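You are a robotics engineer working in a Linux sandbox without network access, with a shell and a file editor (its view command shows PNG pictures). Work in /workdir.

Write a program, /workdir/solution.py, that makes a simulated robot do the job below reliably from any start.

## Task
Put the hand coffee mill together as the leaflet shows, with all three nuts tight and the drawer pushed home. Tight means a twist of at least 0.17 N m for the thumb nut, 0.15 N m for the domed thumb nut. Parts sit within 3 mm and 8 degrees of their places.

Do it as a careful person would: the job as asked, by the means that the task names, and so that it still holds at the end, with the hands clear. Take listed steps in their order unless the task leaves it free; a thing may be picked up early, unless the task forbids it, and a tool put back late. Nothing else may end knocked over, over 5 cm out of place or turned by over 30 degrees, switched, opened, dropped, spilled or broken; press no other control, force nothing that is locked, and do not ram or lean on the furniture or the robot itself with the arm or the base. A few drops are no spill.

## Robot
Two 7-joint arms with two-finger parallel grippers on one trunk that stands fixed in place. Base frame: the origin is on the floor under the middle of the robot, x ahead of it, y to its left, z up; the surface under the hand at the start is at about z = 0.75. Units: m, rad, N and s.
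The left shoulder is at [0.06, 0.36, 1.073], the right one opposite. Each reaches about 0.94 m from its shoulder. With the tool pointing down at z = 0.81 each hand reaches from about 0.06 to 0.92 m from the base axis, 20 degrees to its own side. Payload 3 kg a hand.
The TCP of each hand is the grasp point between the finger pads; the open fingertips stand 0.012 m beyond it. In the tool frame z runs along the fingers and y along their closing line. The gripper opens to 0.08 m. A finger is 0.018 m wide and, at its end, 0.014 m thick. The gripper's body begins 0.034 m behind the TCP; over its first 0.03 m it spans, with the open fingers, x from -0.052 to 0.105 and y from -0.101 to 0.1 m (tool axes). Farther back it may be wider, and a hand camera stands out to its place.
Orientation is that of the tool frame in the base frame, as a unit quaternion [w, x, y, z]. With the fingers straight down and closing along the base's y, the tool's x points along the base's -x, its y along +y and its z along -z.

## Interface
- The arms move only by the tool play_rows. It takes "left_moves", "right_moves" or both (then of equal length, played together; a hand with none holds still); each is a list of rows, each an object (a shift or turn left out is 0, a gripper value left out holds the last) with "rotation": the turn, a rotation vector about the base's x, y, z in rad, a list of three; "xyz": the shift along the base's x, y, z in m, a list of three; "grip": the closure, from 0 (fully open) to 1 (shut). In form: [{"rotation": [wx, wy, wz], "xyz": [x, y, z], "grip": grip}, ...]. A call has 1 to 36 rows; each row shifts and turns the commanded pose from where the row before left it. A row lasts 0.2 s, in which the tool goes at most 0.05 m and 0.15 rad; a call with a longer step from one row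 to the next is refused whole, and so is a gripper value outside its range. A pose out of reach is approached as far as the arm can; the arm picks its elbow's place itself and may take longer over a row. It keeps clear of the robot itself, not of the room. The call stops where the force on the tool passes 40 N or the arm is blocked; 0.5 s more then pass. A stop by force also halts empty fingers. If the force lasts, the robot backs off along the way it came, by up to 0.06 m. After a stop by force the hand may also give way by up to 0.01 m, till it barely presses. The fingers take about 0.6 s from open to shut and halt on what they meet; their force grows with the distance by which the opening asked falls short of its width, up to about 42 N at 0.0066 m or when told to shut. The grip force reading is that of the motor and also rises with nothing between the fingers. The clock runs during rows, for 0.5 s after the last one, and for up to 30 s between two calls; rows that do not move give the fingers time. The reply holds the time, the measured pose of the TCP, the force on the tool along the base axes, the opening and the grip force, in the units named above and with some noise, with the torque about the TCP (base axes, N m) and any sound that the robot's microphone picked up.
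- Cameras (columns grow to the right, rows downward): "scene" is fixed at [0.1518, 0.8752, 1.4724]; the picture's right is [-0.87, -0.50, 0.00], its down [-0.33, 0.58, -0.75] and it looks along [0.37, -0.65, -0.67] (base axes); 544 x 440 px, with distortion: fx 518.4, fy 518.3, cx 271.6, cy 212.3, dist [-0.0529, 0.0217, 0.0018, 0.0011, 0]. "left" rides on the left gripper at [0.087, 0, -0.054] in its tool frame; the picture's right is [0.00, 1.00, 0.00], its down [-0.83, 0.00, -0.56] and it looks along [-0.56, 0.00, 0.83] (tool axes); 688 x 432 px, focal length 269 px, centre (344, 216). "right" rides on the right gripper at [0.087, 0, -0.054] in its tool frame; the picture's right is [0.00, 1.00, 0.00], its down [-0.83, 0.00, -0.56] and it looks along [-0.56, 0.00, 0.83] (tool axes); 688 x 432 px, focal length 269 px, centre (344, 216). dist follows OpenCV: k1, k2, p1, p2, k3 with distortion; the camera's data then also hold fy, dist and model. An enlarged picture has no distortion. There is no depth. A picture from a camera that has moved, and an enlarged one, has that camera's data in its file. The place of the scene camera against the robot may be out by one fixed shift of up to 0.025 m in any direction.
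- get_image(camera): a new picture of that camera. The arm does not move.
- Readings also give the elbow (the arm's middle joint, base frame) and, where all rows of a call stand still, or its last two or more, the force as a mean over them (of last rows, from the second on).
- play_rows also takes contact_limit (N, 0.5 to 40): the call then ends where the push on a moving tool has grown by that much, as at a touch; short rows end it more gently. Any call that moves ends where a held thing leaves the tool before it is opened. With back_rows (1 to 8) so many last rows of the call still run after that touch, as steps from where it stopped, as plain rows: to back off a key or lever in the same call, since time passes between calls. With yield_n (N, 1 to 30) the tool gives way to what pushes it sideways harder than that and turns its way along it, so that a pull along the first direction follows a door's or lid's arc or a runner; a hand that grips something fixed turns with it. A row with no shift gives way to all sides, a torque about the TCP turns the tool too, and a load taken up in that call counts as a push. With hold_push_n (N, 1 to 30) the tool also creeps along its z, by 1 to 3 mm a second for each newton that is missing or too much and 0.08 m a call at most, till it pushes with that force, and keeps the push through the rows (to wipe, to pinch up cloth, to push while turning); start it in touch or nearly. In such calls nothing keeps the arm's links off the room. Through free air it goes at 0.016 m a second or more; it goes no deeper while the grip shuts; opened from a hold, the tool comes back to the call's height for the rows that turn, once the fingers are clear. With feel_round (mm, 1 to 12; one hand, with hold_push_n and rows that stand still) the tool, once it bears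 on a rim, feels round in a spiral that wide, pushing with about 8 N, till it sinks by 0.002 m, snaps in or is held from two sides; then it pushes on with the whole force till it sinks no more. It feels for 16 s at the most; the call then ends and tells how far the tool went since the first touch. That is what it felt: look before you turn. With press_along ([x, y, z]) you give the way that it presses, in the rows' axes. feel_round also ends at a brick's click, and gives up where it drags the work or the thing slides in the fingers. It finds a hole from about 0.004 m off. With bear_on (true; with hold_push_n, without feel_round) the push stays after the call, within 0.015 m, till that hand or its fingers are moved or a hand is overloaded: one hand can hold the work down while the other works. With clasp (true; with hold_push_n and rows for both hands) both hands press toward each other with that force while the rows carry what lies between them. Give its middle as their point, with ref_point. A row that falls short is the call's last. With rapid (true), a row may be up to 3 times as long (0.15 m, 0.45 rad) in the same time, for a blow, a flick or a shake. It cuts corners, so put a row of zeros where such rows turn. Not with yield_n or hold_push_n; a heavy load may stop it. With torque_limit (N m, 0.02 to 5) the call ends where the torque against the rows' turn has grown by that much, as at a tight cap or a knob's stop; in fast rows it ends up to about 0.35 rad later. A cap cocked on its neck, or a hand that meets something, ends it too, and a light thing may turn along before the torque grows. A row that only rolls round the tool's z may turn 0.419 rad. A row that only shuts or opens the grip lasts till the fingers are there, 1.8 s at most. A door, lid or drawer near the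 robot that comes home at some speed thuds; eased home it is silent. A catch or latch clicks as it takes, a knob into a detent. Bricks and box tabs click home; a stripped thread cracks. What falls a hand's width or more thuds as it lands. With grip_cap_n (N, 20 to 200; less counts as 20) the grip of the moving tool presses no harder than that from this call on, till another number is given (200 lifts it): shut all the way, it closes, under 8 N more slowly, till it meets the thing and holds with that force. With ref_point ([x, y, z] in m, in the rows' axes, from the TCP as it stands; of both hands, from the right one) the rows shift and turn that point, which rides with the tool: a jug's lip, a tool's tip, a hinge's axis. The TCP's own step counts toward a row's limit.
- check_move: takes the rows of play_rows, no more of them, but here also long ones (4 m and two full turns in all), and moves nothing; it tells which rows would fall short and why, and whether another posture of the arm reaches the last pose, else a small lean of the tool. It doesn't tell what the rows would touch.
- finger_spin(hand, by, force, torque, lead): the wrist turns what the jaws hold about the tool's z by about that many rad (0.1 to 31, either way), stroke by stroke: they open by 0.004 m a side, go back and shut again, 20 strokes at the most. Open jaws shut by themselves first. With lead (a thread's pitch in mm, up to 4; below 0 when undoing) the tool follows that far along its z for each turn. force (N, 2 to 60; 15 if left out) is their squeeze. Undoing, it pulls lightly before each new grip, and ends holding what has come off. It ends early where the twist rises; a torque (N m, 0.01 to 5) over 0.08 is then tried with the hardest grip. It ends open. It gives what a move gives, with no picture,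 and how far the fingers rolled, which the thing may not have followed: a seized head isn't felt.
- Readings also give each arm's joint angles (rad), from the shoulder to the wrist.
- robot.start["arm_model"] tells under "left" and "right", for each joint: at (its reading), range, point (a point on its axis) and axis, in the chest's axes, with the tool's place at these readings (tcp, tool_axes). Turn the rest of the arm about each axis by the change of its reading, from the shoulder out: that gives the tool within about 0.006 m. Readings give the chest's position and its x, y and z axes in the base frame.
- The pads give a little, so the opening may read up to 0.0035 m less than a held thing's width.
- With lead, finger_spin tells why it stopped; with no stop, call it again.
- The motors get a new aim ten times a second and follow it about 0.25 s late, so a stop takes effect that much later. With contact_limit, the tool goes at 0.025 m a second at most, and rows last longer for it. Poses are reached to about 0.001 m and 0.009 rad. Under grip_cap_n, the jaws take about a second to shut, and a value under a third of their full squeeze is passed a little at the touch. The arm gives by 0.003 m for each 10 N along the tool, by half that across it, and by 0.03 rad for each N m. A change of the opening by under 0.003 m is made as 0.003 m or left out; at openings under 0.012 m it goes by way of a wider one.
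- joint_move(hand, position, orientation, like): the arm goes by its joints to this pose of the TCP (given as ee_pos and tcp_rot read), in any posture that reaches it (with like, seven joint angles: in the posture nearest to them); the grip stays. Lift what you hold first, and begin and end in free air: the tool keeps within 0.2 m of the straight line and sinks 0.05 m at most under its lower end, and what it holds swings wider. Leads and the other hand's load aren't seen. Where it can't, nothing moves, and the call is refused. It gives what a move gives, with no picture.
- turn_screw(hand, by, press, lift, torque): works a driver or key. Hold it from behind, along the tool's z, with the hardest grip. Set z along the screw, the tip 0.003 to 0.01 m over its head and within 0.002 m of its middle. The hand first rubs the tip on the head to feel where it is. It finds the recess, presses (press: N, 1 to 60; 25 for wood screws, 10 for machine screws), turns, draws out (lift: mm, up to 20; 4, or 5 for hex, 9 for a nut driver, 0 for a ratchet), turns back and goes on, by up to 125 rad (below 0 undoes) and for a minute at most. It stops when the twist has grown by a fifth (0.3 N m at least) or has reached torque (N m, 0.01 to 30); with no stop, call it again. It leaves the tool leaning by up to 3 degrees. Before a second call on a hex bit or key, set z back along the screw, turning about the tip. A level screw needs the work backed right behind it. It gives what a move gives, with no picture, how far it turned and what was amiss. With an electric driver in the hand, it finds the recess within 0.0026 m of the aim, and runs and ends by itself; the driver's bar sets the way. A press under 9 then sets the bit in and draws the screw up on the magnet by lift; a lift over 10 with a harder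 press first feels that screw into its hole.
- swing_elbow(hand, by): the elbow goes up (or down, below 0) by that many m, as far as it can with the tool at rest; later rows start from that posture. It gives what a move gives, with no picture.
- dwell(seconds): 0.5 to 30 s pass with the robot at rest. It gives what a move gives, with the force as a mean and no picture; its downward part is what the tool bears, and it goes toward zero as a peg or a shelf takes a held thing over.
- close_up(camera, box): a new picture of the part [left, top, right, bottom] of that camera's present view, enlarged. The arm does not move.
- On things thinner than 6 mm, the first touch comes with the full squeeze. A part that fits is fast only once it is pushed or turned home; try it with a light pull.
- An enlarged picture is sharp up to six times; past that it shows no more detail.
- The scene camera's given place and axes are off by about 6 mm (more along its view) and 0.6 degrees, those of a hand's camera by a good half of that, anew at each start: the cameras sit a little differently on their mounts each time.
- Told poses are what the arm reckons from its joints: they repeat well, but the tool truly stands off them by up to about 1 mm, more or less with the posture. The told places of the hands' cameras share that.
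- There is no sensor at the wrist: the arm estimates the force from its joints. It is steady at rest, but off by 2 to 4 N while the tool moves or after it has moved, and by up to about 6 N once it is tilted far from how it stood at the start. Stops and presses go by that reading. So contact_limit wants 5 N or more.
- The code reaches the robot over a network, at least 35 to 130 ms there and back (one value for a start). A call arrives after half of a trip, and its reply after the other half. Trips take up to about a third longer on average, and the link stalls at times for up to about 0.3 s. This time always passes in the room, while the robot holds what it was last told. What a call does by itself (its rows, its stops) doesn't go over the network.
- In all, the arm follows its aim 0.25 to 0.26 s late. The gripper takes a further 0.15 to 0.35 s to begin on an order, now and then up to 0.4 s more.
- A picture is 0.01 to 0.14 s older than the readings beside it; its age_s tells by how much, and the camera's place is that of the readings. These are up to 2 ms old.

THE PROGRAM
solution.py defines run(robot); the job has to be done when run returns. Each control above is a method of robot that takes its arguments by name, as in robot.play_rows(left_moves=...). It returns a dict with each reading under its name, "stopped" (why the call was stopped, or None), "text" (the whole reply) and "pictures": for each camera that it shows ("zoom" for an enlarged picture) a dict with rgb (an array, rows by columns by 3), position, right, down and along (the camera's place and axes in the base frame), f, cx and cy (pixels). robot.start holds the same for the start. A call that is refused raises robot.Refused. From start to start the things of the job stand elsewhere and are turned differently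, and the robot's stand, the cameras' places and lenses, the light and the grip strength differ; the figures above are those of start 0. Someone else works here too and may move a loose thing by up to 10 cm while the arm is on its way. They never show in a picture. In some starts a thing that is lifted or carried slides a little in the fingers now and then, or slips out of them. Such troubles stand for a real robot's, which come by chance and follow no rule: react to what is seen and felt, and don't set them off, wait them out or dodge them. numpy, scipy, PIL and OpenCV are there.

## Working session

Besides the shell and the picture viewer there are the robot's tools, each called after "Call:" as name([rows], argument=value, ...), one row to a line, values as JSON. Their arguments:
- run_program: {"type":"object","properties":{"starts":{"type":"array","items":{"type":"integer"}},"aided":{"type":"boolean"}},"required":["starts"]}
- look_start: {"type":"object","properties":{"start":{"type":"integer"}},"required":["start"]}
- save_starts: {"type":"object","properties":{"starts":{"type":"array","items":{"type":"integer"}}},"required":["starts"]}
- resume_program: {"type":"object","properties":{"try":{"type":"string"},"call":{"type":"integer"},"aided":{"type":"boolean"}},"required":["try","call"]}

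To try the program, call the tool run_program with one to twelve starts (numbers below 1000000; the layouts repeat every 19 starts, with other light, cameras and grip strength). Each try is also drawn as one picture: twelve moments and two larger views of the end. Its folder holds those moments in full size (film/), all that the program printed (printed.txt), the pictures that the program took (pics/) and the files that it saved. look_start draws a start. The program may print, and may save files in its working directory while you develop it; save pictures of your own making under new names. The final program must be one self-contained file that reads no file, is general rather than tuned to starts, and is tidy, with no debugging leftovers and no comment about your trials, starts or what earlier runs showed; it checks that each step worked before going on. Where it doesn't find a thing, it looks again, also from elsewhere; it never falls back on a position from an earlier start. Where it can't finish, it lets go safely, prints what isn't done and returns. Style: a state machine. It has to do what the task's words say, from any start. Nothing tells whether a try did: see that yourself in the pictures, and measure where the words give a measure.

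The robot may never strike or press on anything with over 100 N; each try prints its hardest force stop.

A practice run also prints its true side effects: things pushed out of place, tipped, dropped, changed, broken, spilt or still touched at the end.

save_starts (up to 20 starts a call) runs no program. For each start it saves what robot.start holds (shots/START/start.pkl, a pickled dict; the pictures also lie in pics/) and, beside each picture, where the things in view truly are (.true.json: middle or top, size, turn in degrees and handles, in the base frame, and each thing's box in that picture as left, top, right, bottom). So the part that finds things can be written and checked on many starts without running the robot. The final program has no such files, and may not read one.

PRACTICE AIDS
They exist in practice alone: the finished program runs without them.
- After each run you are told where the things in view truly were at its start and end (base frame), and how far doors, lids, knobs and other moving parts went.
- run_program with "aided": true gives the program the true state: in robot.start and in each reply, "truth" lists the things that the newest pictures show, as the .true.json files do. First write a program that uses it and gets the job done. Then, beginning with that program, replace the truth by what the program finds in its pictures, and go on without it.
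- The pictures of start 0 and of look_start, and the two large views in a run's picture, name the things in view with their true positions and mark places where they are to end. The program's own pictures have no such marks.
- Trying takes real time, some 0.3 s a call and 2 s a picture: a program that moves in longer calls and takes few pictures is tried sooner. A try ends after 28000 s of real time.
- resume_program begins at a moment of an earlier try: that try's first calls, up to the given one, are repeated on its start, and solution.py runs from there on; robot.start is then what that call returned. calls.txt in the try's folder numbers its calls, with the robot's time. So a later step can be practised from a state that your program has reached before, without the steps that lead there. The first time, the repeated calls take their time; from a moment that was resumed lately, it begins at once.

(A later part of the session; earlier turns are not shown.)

View /workdir/m1.png

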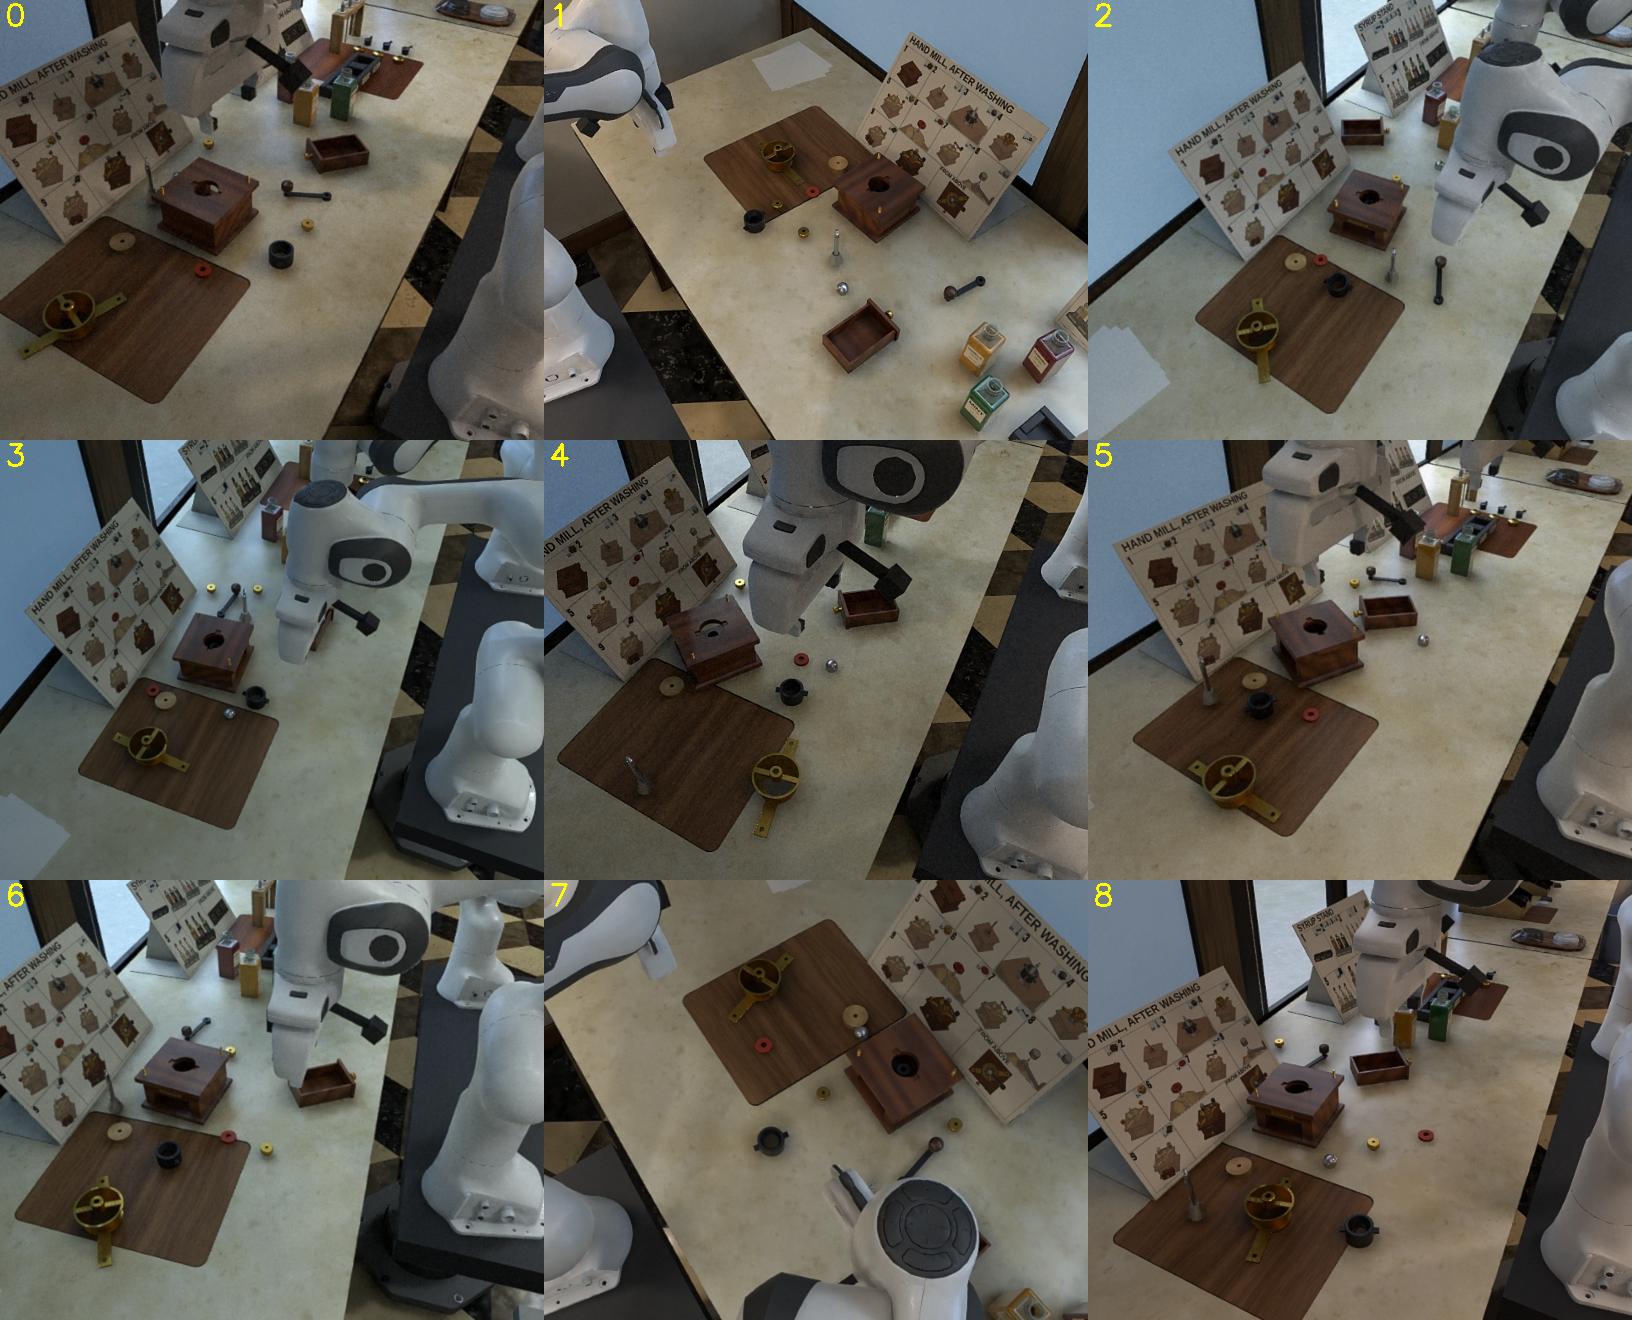

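View /workdir/m2.png

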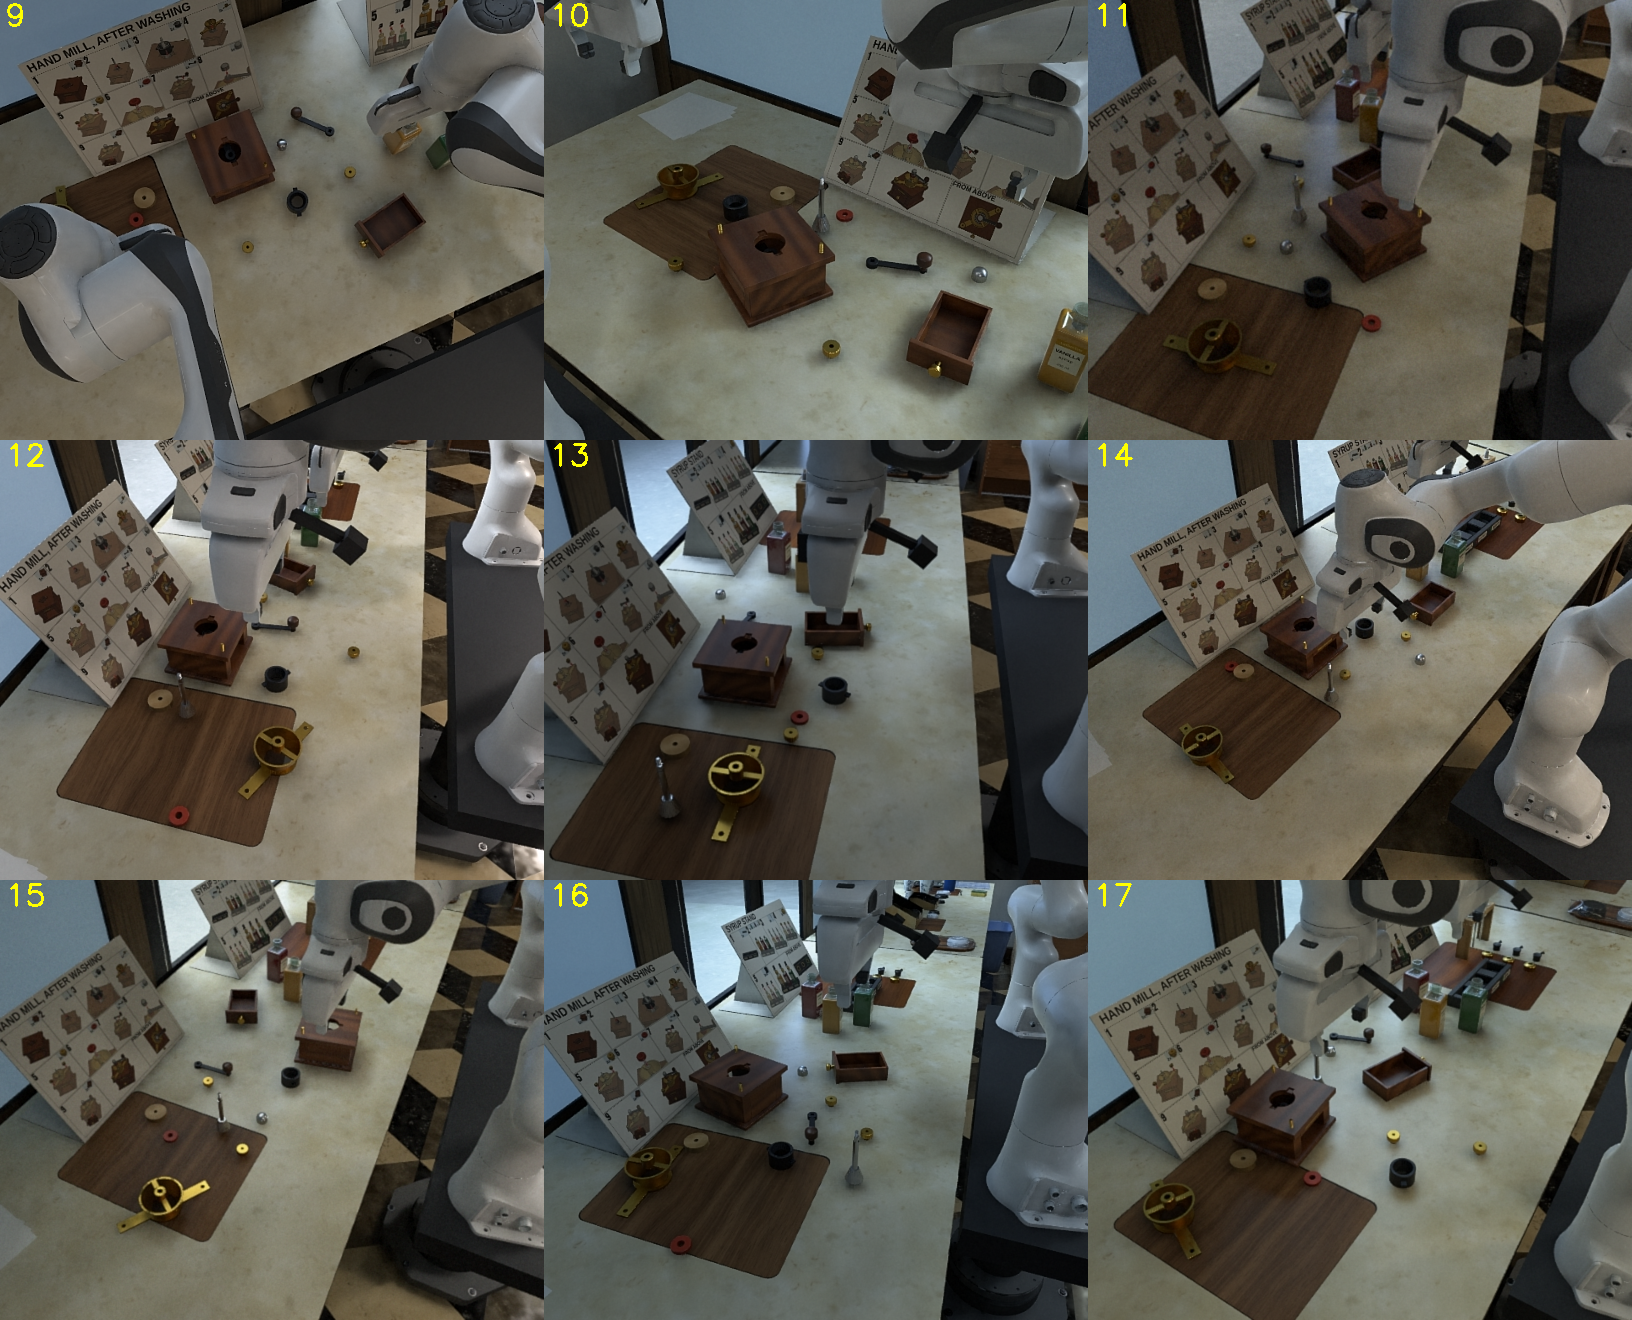

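```bash
mkdir -p /workdir/dev; cd /workdir; cat > dev/lib0.py <<'EOF'
import numpy as np, cv2, pickle, math
from scipy.spatial.transform import Rotation as Rot
def q2R(q): return Rot.from_quat([q[1],q[2],q[3],q[0]]).as_matrix()
def R2q(R):
    x,y,z,w=Rot.from_matrix(R).as_quat(); return [w,x,y,z]
DOWN=np.diag([-1.,1.,-1.])
def Rz(a): return Rot.from_rotvec([0,0,a]).as_matrix()
def Ry(a): return Rot.from_rotvec([0,a,0]).as_matrix()
def Rx(a): return Rot.from_rotvec([a,0,0]).as_matrix()
class B:
    def __init__(s,robot): s.r=robot; s.last=robot.start; s.n=0
    def pos(s,h): return np.array(s.last[h+'_ee_pos'])
    def rot(s,h): return q2R(s.last[h+'_tcp_rot'])
    def call(s,name,**k):
        r=getattr(s.r,name)(**k)
        if 'left_ee_pos' in r: s.last=r
        return r
    def move(s,h,p,R=None,grip=None,step=0.04,**k):
        p0=s.pos(h);R0=s.rot(h)
        if R is None:R=R0
        rv=Rot.from_matrix(R@R0.T).as_rotvec(); d=np.array(p)-p0
        n=max(1,int(math.ceil(max(np.linalg.norm(d)/step,np.linalg.norm(rv)/0.14))))
        row={'xyz':(d/n).tolist(),'rotation':(rv/n).tolist()}
        if grip is not None: row['grip']=grip
        while n>0:
            m=min(n,36); r=s.call('play_rows',**{h+'_moves':[row]*m},**k); n-=m
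            if r['stopped']: print('STOP',r['stopped']); break
        return r
    def save(s,name,pic):
        pickle.dump(pic,open(name+'.pkl','wb'))
        cv2.imwrite(name+'.png',pic['rgb'][:,:,::-1])
    def shot(s,cam,name,box=None):
        if box is None: r=s.call('get_image',camera=cam); p=r['pictures'][cam]
        else: r=s.call('close_up',camera=cam,box=[int(v) for v in box]); p=r['pictures']['zoom']
        s.save(name,p); return p
def proj(p,X):
    d=np.asarray(X)-p['position']; z=d@p['along']
    return np.stack([p['cx']+p['f']*(d@p['right'])/z,p['cy']+p['f']*(d@p['down'])/z],-1)
EOF
cat dev/lib0.py > solution.py; cat >> solution.py <<'EOF'
def run(robot):
    b=B(robot)
    print(robot.start.keys())
    r=b.move('right',[0.45,-0.3,1.13])
    print(r['text']); print(r.keys(), r['pictures'].keys())
    r=b.move('left',[0.66,0.26,1.02],Ry(-0.35)@DOWN)
    print(r['text'])
    p=b.shot('left','leaf')
    r=b.call('get_image',camera='scene'); print(r['text'],r.keys())
    p=b.shot('left','leafz',[150,50,550,350]); print({k:v for k,v in p.items() if k!='rgb'},p['rgb'].shape)
    print(b.last['text'])
    k=0
    for v in range(60,330,70):
        for u in range(170,520,110):
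            p=b.shot('left','leaf%02d'%k,[u-10,v-10,u+130,v+90]); k+=1
    print({k:v for k,v in p.items() if k!='rgb'},p['rgb'].shape)
EOF
```

```text
(no output)
```

Call:
run_program(starts=[0], aided=true)

```text
start 0: the program ran to its end; ended at 7 s after 21 calls; force stops 0; side effects: none; picture: runs/002_start0/film.png
truly, at the start (base frame, m): mill case middle [0.622, 0.269, 0.802], turned -2.0 degrees; burr spindle middle [0.753, 0.283, 0.808], turned -66.0 degrees; ring burr middle [0.444, 0.287, 0.765], turned -62.0 degrees; hopper middle [0.667, 0.592, 0.777], turned 71.0 degrees; thrust collar middle [0.552, 0.386, 0.754], turned -53.0 degrees; crank middle [0.488, 0.1, 0.769], turned 25.0 degrees; grounds drawer middle [0.495, -0.053, 0.771], turned 137.0 degrees; thumb nut middle [0.44, 0.187, 0.759], turned -108.0 degrees; thumb nut middle [0.771, 0.056, 0.759], turned 58.0 degrees; domed thumb nut middle [0.756, 0.195, 0.76], turned 28.0 degrees; vanilla syrup middle [0.628, -0.165, 0.816], turned -84.0 degrees; mint syrup middle [0.558, -0.24, 0.816], turned -87.0 degrees; cherry syrup middle [0.718, -0.245, 0.816], turned -98.0 degrees
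truly, at the end (base frame, m): mill case middle [0.622, 0.269, 0.802], turned -2.0 degrees; burr spindle middle [0.753, 0.283, 0.808], turned -66.0 degrees; ring burr middle [0.444, 0.287, 0.765], turned -62.0 degrees; hopper middle [0.667, 0.592, 0.777], turned 71.0 degrees; thrust collar middle [0.552, 0.386, 0.754], turned -53.0 degrees; crank middle [0.488, 0.1, 0.769], turned 25.0 degrees; grounds drawer middle [0.495, -0.053, 0.771], turned 137.0 degrees; thumb nut middle [0.44, 0.187, 0.759], turned -108.0 degrees; thumb nut middle [0.771, 0.056, 0.759], turned 58.0 degrees; domed thumb nut middle [0.756, 0.195, 0.76], turned 28.0 degrees; mill leaflet middle [0.918, 0.257, 0.883], turned -90.0 degrees; mint syrup middle [0.558, -0.24, 0.816], turned -87.0 degrees; vanilla syrup middle [0.628, -0.165, 0.816], turned -84.0 degrees; syrup stand middle [0.613, -0.43, 0.767], turned -90.0 degrees; cherry syrup middle [0.718, -0.245, 0.816], turned -98.0 degrees
_force', 'left_joint angles', 'left_elbow', 'right_ee_pos', 'right_tcp_rot', 'right_ft_force', 'right_wrist_torque', 'right_opening', 'right_finger_force', 'right_joint angles', 'right_elbow', "right joints allow a turn about the tool's z of", 'chest position', 'chest axes', 'truth', 'pictures']) dict_keys([])
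t: 4.2
left_ee_pos: [0.6601, 0.2597, 1.0206]
left_tcp_rot: [0.174, 0.0, 0.985, 0.001]
left_ft_force: [-0.7, 0.6, 1.2]
left_wrist_torque: [0.0, -0.05, 0.08]
left_opening: 0.0801
left_finger_force: 0.0
left_joint angles: [-0.002, 0.105, 0.173, 2.194, -0.159, 0.506, 0.293]
left_elbow: [0.1739, 0.3459, 1.3787]
right_ee_pos: [0.4494, -0.3002, 1.1303]
right_tcp_rot: [0.0, 0.0, 1.0, 0.0]
right_ft_force: [-0.6, 1.5, 0.7]
right_wrist_torque: [0.07, -0.16, 0.0]
right_opening: 0.0801
right_finger_force: 0.1
right_joint angles: [0.3, -0.517, -0.127, 2.426, -0.066, 1.23, 0.211]
right_elbow: [-0.018, -0.395, 1.388]
left joints allow a turn about the tool's z of: [4.014, -1.745]
chest position: [-0.0002, 0.0002, 1.073]
chest axes: [[1.0, -0.0001, 0.0002], [0.0001, 1.0, -0.0001], [-0.0002, 0.0001, 1.0]]
taken dict_keys(['stopped', 'text', 'taken', 'truth', 'pictures'])
{'position': array([0.5611, 0.2597, 1.0403]), 'right': array([1.1e-03, 1.0e+00, 4.0e-04]), 'down': array([ 0.5824, -0.0009,  0.8129]), 'along': array([ 8.129e-01, -7.000e-04, -5.824e-01]), 'f': 387.6, 'cx': 335.4, 'cy': 239.0, 'age_s': 0.045} (432, 688, 3)
t: 4.2
left_ee_pos: [0.6601, 0.2597, 1.0206]
left_tcp_rot: [0.174, 0.0, 0.985, 0.001]
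left_ft_force: [-0.7, 0.6, 1.2]
left_wrist_torque: [0.0, -0.05, 0.08]
left_opening: 0.0801
left_finger_force: 0.0
left_joint angles: [-0.002, 0.105, 0.173, 2.194, -0.159, 0.506, 0.293]
left_elbow: [0.1739, 0.3459, 1.3787]
right_ee_pos: [0.4494, -0.3002, 1.1303]
right_tcp_rot: [0.0, 0.0, 1.0, 0.0]
right_ft_force: [-0.6, 1.5, 0.7]
right_wrist_torque: [0.07, -0.16, 0.0]
right_opening: 0.0801
right_finger_force: 0.1
right_joint angles: [0.3, -0.517, -0.127, 2.426, -0.066, 1.23, 0.211]
right_elbow: [-0.018, -0.395, 1.388]
left joints allow a turn about the tool's z of: [4.014, -1.745]
chest position: [-0.0002, 0.0002, 1.073]
chest axes: [[1.0, -0.0001, 0.0002], [0.0001, 1.0, -0.0001], [-0.0002, 0.0001, 1.0]]
{'position': array([0.5611, 0.2598, 1.0404]), 'right': array([9.e-04, 1.e+00, 3.e-04]), 'down': array([ 5.822e-01, -8.000e-04,  8.131e-01]), 'along': array([ 8.131e-01, -6.000e-04, -5.822e-01]), 'f': 1162.7, 'cx': -589.1, 'cy': -190.1, 'age_s': 0.027} (432, 688, 3)
```

```bash
cd /workdir; ls runs/002_start0 runs/002_start0/*/; cat runs/002_start0/calls.txt; head -30 runs/002_start0/printed.txt
```

```text
runs/002_start0:
calls.txt
film
film.png
leaf.pkl
leaf.png
leaf00.pkl
leaf00.png
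leaf01.pkl
leaf01.png
leaf02.pkl
leaf02.png
leaf03.pkl
leaf03.png
leaf04.pkl
leaf04.png
leaf05.pkl
leaf05.png
leaf06.pkl
leaf06.png
leaf07.pkl
leaf07.png
leaf08.pkl
leaf08.png
leaf09.pkl
leaf09.png
leaf10.pkl
leaf10.png
leaf11.pkl
leaf11.png
leaf12.pkl
leaf12.png
leaf13.pkl
leaf13.png
leaf14.pkl
leaf14.png
leaf15.pkl
leaf15.png
leafz.pkl
leafz.png
pics
printed.txt
solution.py

runs/002_start0/film/:
00_0s.png
01_0s.png
02_0s.png
03_5s.png
04_5s.png
05_5s.png
06_5s.png
07_5s.png
08_5s.png
09_7s.png
10_7s.png
11_7s.png

runs/002_start0/pics/:
000_left.json
000_left.png
000_right.json
000_right.png
000_scene.json
000_scene.png
003_left.json
003_left.png
004_scene.json
004_scene.png
005_zoom.json
005_zoom.png
006_zoom.json
006_zoom.png
007_zoom.json
007_zoom.png
008_zoom.json
008_zoom.png
009_zoom.json
009_zoom.png
010_zoom.json
010_zoom.png
011_zoom.json
011_zoom.png
012_zoom.json
012_zoom.png
013_zoom.json
013_zoom.png
014_zoom.json
014_zoom.png
015_zoom.json
015_zoom.png
016_zoom.json
016_zoom.png
017_zoom.json
017_zoom.png
018_zoom.json
018_zoom.png
019_zoom.json
019_zoom.png
020_zoom.json
020_zoom.png
021_zoom.json
021_zoom.png
1 2.2 s play_rows
2 4.2 s play_rows
3 4.4 s get_image
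4 4.5 s get_image
5 4.7 s close_up
6 4.8 s close_up
7 5.0 s close_up
8 5.2 s close_up
9 5.3 s close_up
10 5.5 s close_up
11 5.6 s close_up
12 5.8 s close_up
13 5.9 s close_up
14 6.1 s close_up
15 6.2 s close_up
16 6.4 s close_up
17 6.5 s close_up
18 6.7 s close_up
19 6.8 s close_up
20 7.0 s close_up
21 7.2 s close_up
dict_keys(['stopped', 'text', 't', 'left_ee_pos', 'left_tcp_rot', 'left_ft_force', 'left_wrist_torque', 'left_opening', 'left_finger_force', 'left_joint angles', 'left_elbow', 'right_ee_pos', 'right_tcp_rot', 'right_ft_force', 'right_wrist_torque', 'right_opening', 'right_finger_force', 'right_joint angles', 'right_elbow', 'chest position', 'chest axes', 'truth', 'pictures', 'arm_model'])
t: 2.2
left_ee_pos: [0.4732, 0.3903, 1.1224]
left_tcp_rot: [-0.001, 0.001, 1.0, 0.0]
left_ft_force: [-0.8, 1.1, -0.1]
left_wrist_torque: [-0.25, 0.09, 0.1]
left_opening: 0.0801
left_finger_force: 0.0
left_joint angles: [-0.094, -0.443, 0.019, 2.389, 0.009, 1.196, -0.08]
left_elbow: [0.0002, 0.3531, 1.394]
right_ee_pos: [0.4497, -0.3003, 1.1301]
right_tcp_rot: [0.001, -0.001, 1.0, 0.002]
right_ft_force: [-0.2, 1.2, -0.3]
right_wrist_torque: [0.09, -0.21, 0.12]
right_opening: 0.0801
right_finger_force: 0.1
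right_joint angles: [0.3, -0.518, -0.129, 2.428, -0.065, 1.227, 0.209]
right_elbow: [-0.019, -0.395, 1.388]
right joints allow a turn about the tool's z of: [2.967, -4.712]
chest position: [0.0001, 0.0002, 1.073]
chest axes: [[1.0, -0.0001, -0.0001], [0.0001, 1.0, -0.0001], [0.0001, 0.0001, 1.0]]
dict_keys(['stopped', 'text', 't', 'left_ee_pos', 'left_tcp_rot', 'left_ft_force', 'left_wrist_torque', 'left_opening', 'left_finger_force', 'left_joint angles', 'left_elbow', 'right_ee_pos', 'right_tcp_rot', 'right_ft_force', 'right_wrist_torque', 'right_opening', 'right_finger_force', 'right_joint angles', 'right_elbow', "right joints allow a turn about the tool's z of", 'chest position', 'chest axes', 'truth', 'pictures']) dict_keys([])
t: 4.2
left_ee_pos: [0.6601, 0.2597, 1.0206]
left_tcp_rot: [0.174, 0.0, 0.985, 0.001]
left_ft_force: [-0.7, 0.6, 1.2]
left_wrist_torque: [0.0, -0.05, 0.08]
left_opening: 0.0801
left_finger_force: 0.0
left_joint angles: [-0.002, 0.105, 0.173, 2.194, -0.159, 0.506, 0.293]
```

View /workdir/runs/002_start0/film.png

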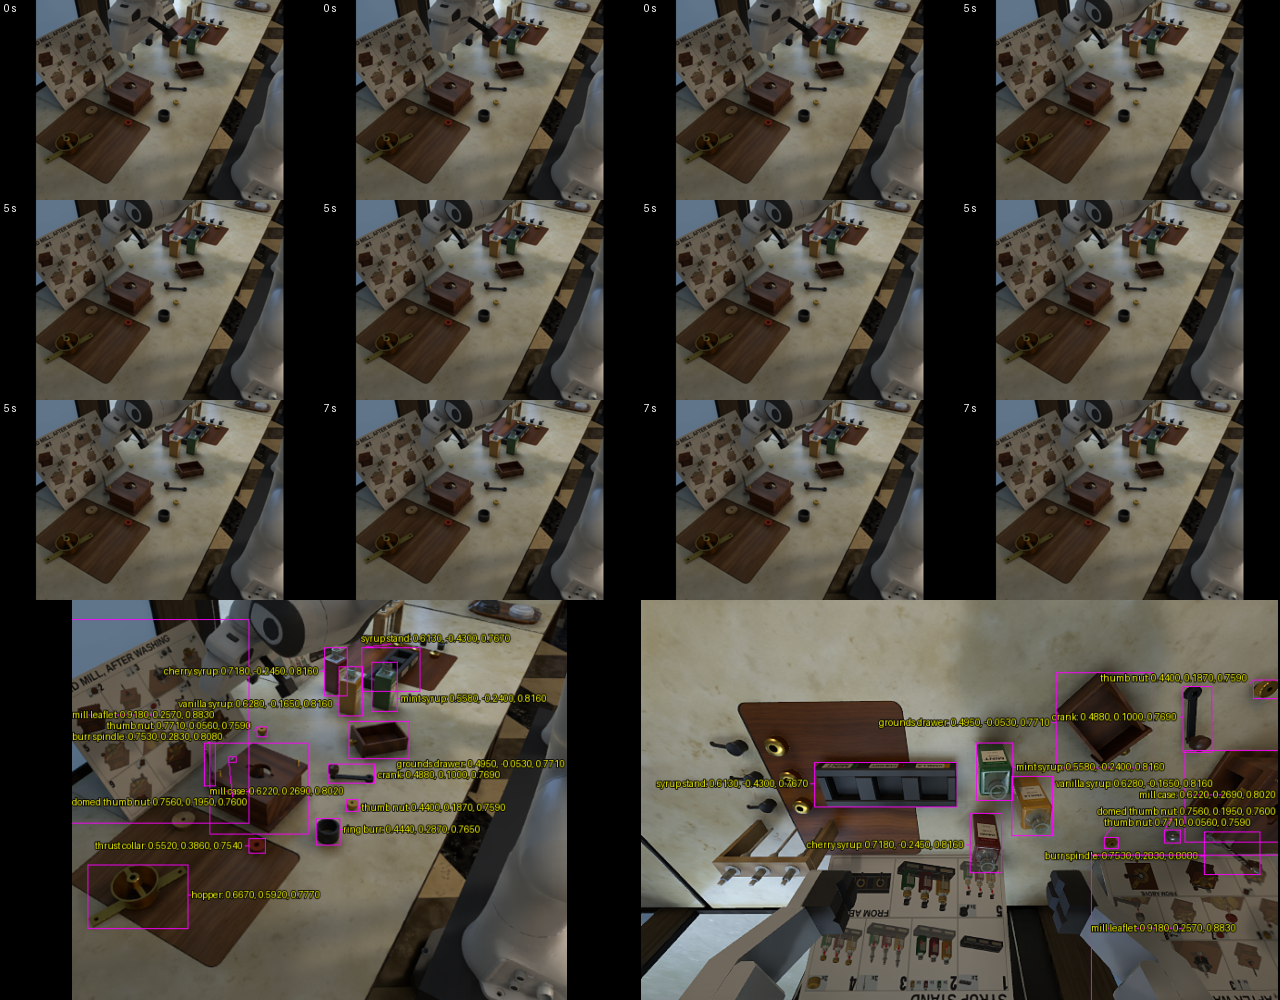

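```bash
cd /workdir; cat > dev/mosaic.py <<'EOF'
import pickle,numpy as np,cv2,glob,sys
S=4.3
out=np.zeros((int(432*S),int(688*S),3),np.uint8)
for f in sorted(glob.glob(sys.argv[1])):
    p=pickle.load(open(f,'rb'))
    k=269.1*S/p['f']
    M=np.array([[k,0,344*S-k*p['cx']],[0,k,216*S-k*p['cy']]])
    w=cv2.warpAffine(p['rgb'],M,out.shape[1::-1]); m=cv2.warpAffine(np.ones(p['rgb'].shape[:2],np.uint8),M,out.shape[1::-1],flags=cv2.INTER_NEAREST)
    m=cv2.erode(m,np.ones((3,3)))
    out[m>0]=w[m>0]
ys,xs=np.nonzero(out.sum(2))
out=out[ys.min():ys.max(),xs.min():xs.max()]
out=(255*(out/255.)**0.75).astype(np.uint8)
cv2.imwrite('m1.png',out[::-1,::-1,::-1]); print(out.shape)
EOF
python3 dev/mosaic.py 'runs/002_start0/leaf[01]*.pkl'
```

```text
(1330, 2100, 3)
```

View /workdir/m1.png

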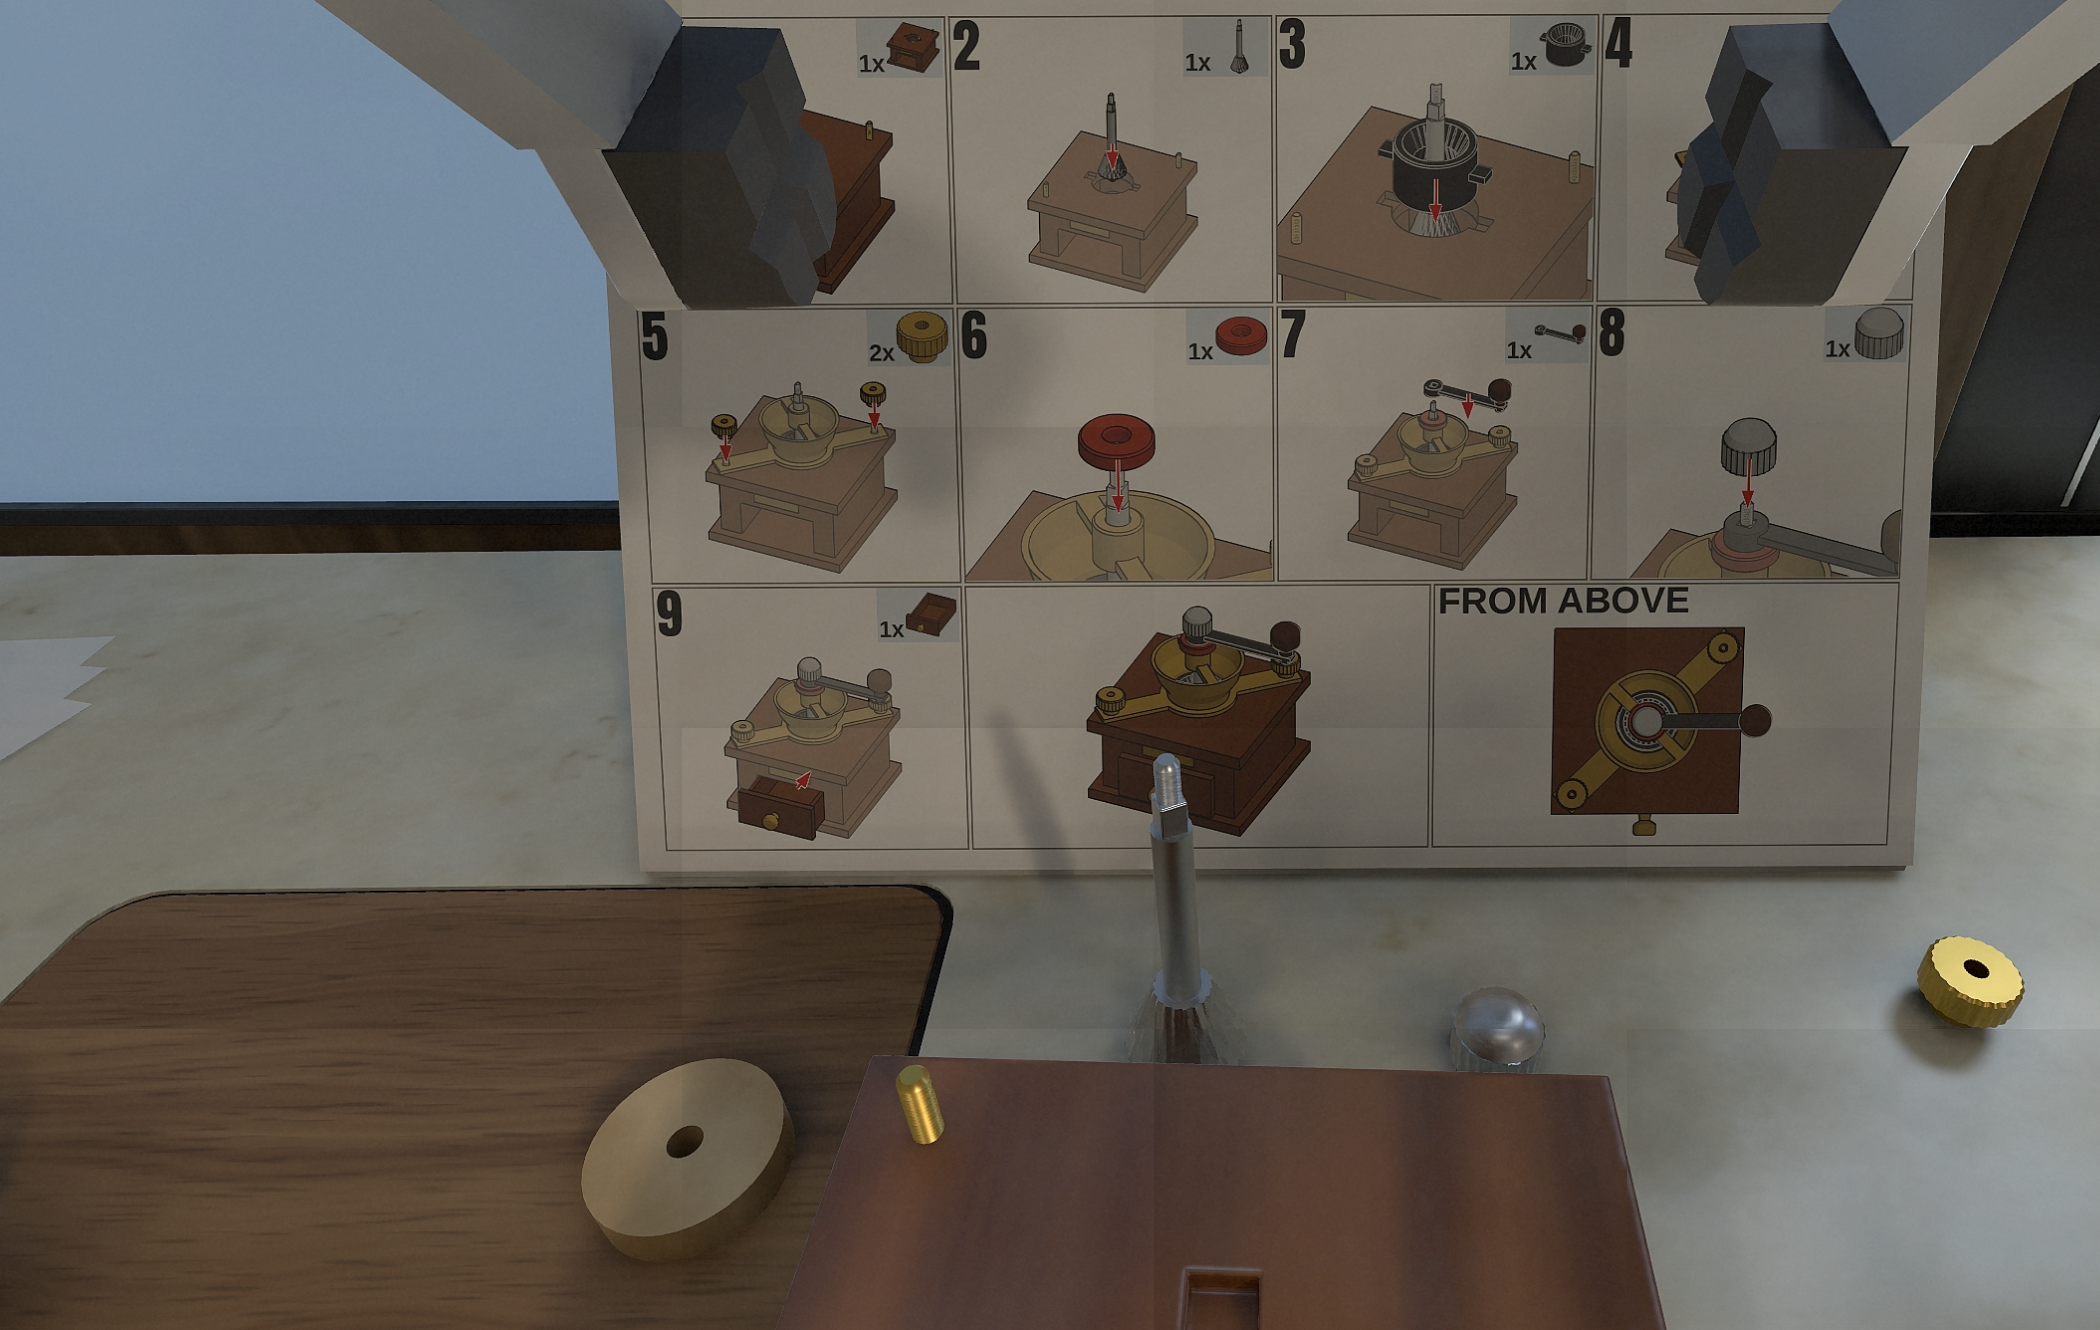

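```bash
cd /workdir; cat >> dev/lib0.py <<'EOF'
CAMP=np.array([0.087,0,-0.054]); CAMA=np.array([-0.5625,0,0.8268])
def aim(b,h,T,d,az,tilt):
    R=Rz(az)@Ry(tilt)@DOWN
    p=np.array(T)-R@CAMA*d-R@CAMP
    return b.move(h,p,R)
def zoom(b,h,name,T,size):
    R=b.rot(h); c=b.pos(h)+R@CAMP
    a=R@CAMA; rt=R@np.array([0,1.,0]); dn=np.cross(a,rt)
    p=dict(position=c,along=a,right=rt,down=dn,f=269.1,cx=344,cy=216)
    u,v=proj(p,T); z=(np.array(T)-c)@a
    hh=max(36,269.1*size/z/2); ww=hh*688/432
    return b.shot(h,name,[max(0,u-ww),max(0,v-hh),min(688,u+ww),min(432,v+hh)])
EOF
cat dev/lib0.py > solution.py; cat >> solution.py <<'EOF'
def run(robot):
    b=B(robot)
    b.move('right',[0.45,-0.4,1.13])
    P=dict(ring=([0.444,0.287,0.765],0.06),nut=([0.44,0.187,0.759],0.04),crank=([0.488,0.1,0.769],0.11),drawer=([0.495,-0.053,0.771],0.17),collar=([0.552,0.386,0.754],0.04),hopper=([0.667,0.592,0.777],0.14),case=([0.622,0.269,0.84],0.2),spindle=([0.753,0.283,0.808],0.12),dome=([0.756,0.195,0.76],0.04))
    for n,(T,s) in P.items():
        h='left'
        d=0.26 if n not in('case','spindle') else 0.23
        aim(b,h,T,d,0,0.597); zoom(b,h,n+'_top',T,s)
        if n=='case': zoom(b,h,n+'_top2',T,0.07)
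        if n=='hopper': zoom(b,h,n+'_top2',T,0.08)
        print(n,b.last['left_ee_pos'],b.last['left_joint angles'])
        az={'spindle':-1.4,'dome':-1.2,'drawer':-0.8,'case':0,'hopper':-0.33,'crank':-1.13,'ring':0.49}.get(n,0)
        b.move(h,b.pos(h)+[0,0,0.03])
        aim(b,h,T,0.33 if n!='case' else 0.26,az,-0.35); zoom(b,h,n+'_side',T,s)
        if n=='case': zoom(b,h,n+'_side2',T,0.07)
        if n=='spindle': zoom(b,h,n+'_side2',np.array(T)+[0,0,0.04],0.05);zoom(b,h,n+'_side3',np.array(T)+[0,0,-0.04],0.05)
        if n=='hopper': zoom(b,h,n+'_side2',T,0.07)
        print(n,b.last['left_ee_pos'],b.last['left_joint angles'])
        b.move(h,b.pos(h)+[0,0,0.06])
    # the case's front
    T=[0.62,0.2,0.8]
    aim(b,'right',[0.45,-0.3,0.8],0.3,1.2,-0.3)
    b.move('left',[0.45,0.45,1.1],DOWN)
    aim(b,'right',T,0.3,1.45,-0.45); zoom(b,'right','case_front',T,0.16)
    print(b.last['text'])
EOF
```

```text
(no output)
```

Call:
run_program(starts=[0], aided=true)

```text
start 0: the program ran to its end; ended at 83 s after 65 calls; force stops 0; side effects: none; picture: runs/003_start0/film.png
truly, at the start (base frame, m): mill case middle [0.622, 0.269, 0.802], turned -2.0 degrees; burr spindle middle [0.753, 0.283, 0.808], turned -66.0 degrees; ring burr middle [0.444, 0.287, 0.765], turned -62.0 degrees; hopper middle [0.667, 0.592, 0.777], turned 71.0 degrees; thrust collar middle [0.552, 0.386, 0.754], turned -53.0 degrees; crank middle [0.488, 0.1, 0.769], turned 25.0 degrees; grounds drawer middle [0.495, -0.053, 0.771], turned 137.0 degrees; thumb nut middle [0.44, 0.187, 0.759], turned -108.0 degrees; thumb nut middle [0.771, 0.056, 0.759], turned 58.0 degrees; domed thumb nut middle [0.756, 0.195, 0.76], turned 28.0 degrees; vanilla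 syrup middle [0.628, -0.165, 0.816], turned -84.0 degrees; mint syrup middle [0.558, -0.24, 0.816], turned -87.0 degrees; cherry syrup middle [0.718, -0.245, 0.816], turned -98.0 degrees
truly, at the end (base frame, m): mill case middle [0.622, 0.269, 0.802], turned -2.0 degrees; burr spindle middle [0.753, 0.283, 0.808], turned -66.0 degrees; ring burr middle [0.444, 0.287, 0.765], turned -62.0 degrees; hopper middle [0.667, 0.592, 0.777], turned 71.0 degrees; thrust collar middle [0.552, 0.386, 0.754], turned -53.0 degrees; crank middle [0.488, 0.1, 0.769], turned 25.0 degrees; grounds drawer middle [0.495, -0.053, 0.771], turned 137.0 degrees; thumb nut middle [0.44, 0.187, 0.759], turned -108.0 degrees; thumb nut middle [0.771, 0.056, 0.759], turned 58.0 degrees; domed thumb nut middle [0.756, 0.195, 0.76], turned 28.0 degrees; vanilla syrup middle [0.628, -0.165, 0.816], turned -84.0 degrees; mint syrup middle [0.558, -0.24, 0.816], turned -87.0 degrees; cherry syrup middle [0.718, -0.245, 0.816], turned -98.0 degrees; mill leaflet middle [0.918, 0.257, 0.883], turned -90.0 degrees
ring [0.485, 0.2858, 0.9317] [0.003, 0.204, 0.14, 2.157, 0.054, 1.374, 0.122]
ring [0.2974, 0.2084, 0.9373] [-0.197, -1.721, 1.461, 3.032, 1.337, 1.412, 0.408]
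nut [0.4812, 0.1858, 0.9259] [-1.681, -0.731, 1.861, 2.042, 0.702, 1.623, -0.213]
nut [0.2974, 0.1869, 0.9343] [-0.211, -1.442, 1.33, 3.032, 1.342, 1.229, -0.11]
crank [0.5299, 0.0998, 0.936] [-1.78, -0.909, 1.918, 1.714, 0.855, 1.803, -0.101]
crank [0.4164, 0.2516, 0.9393] [-0.691, -0.62, 1.012, 2.826, 1.206, 0.836, -1.775]
drawer [0.5363, -0.0536, 0.937] [-1.885, -1.021, 2.082, 1.288, 0.995, 1.897, 0.211]
drawer [0.378, 0.067, 0.9429] [-0.454, -0.691, 1.353, 2.704, 1.318, 0.632, -0.967]
collar [0.5935, 0.3855, 0.9208] [-2.311, -0.869, 2.039, 1.695, 0.569, 1.667, -0.475]
collar [0.3844, 0.387, 0.9268] [-0.799, -0.78, 1.059, 3.032, 1.36, 0.595, -0.963]
hopper [0.6874, 0.5779, 0.9454] [-2.857, -1.389, 1.651, 0.935, 1.026, 2.028, -0.738]
hopper [0.5079, 0.6456, 0.9489] [-2.335, -1.138, 1.501, 2.293, 1.541, 1.428, -1.855]
case [0.6633, 0.2703, 0.9758] [-2.293, -1.297, 1.635, 1.183, 1.07, 2.169, -0.403]
case [0.5104, 0.2702, 0.9712] [-1.197, -1.415, 1.384, 2.594, 1.56, 1.262, -0.7]
spindle [0.7527, 0.2803, 0.957] [-2.779, -1.335, 1.887, 0.459, 1.152, 2.105, -0.08]
spindle [0.7247, 0.4491, 0.9794] [-2.45, -0.967, 1.84, 1.595, 1.246, 1.529, -2.189]
dome [0.7749, 0.2714, 0.9601] [-2.754, -1.318, 1.916, 0.483, 1.121, 1.991, -0.515]
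dome [0.6946, 0.3513, 0.9315] [-2.135, -0.963, 1.815, 1.878, 1.374, 1.325, -1.99]
t: 82.9
left_ee_pos: [0.4508, 0.4493, 1.1006]
left_tcp_rot: [0.001, 0.002, 1.0, -0.002]
left_ft_force: [0.1, 2.3, 1.1]
left_wrist_torque: [-0.11, 0.15, -0.02]
left_opening: 0.0801
left_finger_force: 0.1
left_joint angles: [-1.632, -1.185, 1.011, 2.386, 0.909, 1.637, -1.014]
left_elbow: [0.1472, 0.0879, 1.232]
right_ee_pos: [0.6017, 0.0412, 0.9392]
right_tcp_rot: [0.164, -0.645, 0.731, 0.149]
right_ft_force: [-0.1, 1.1, -0.4]
right_wrist_torque: [0.11, 0.04, 0.12]
right_opening: 0.0801
right_finger_force: 0.1
right_joint angles: [1.286, 0.581, -0.787, 1.866, 1.093, 0.831, -1.573]
right_elbow: [0.1782, -0.1629, 1.3051]
right joints allow a turn about the tool's z of: [3.665, -2.094]
chest position: [0.0, 0.0001, 1.073]
chest axes: [[1.0, 0.0, 0.0], [0.0, 1.0, 0.0], [0.0, 0.0, 1.0]]
```

```bash
cd /workdir; cat > dev/mont.py <<'EOF'
import sys,cv2,numpy as np,os,glob
out=sys.argv[1]; cols=int(sys.argv[2]); sc=float(sys.argv[3]); fs=[]
for a in sys.argv[4:]: fs+=sorted(glob.glob(a))
ims=[]
for f in fs:
    im=cv2.imread(f); im=(255*(im/255.)**0.7).astype(np.uint8)
    k=min(688*sc/im.shape[1],432*sc/im.shape[0])
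    im=cv2.resize(im,None,fx=k,fy=k,interpolation=cv2.INTER_AREA)
    c=np.zeros((int(432*sc)+1,int(688*sc)+1,3),np.uint8); c[:im.shape[0],:im.shape[1]]=im
    lab=f.split('/'); lab=(lab[1][:12]+' ' if len(lab)>2 else '')+lab[-1][:-4]
    cv2.putText(c,lab,(3,14),0,0.45,(0,255,255),1); ims.append(c)
while len(ims)%cols: ims.append(ims[0]*0)
cv2.imwrite(out,np.vstack([np.hstack(ims[i:i+cols]) for i in range(0,len(ims),cols)]))
EOF
R=runs/003_start0; python3 dev/mont.py m1.png 3 1 $R/ring_*.png $R/nut_*.png $R/crank_*.png $R/collar_*.png $R/dome_side.png;  python3 dev/mont.py m2.png 3 1 $R/hopper_*.png $R/case_*.png; python3 dev/mont.py m3.png 3 1 $R/spindle_*.png $R/drawer_*.png
```

```text
(no output)
```

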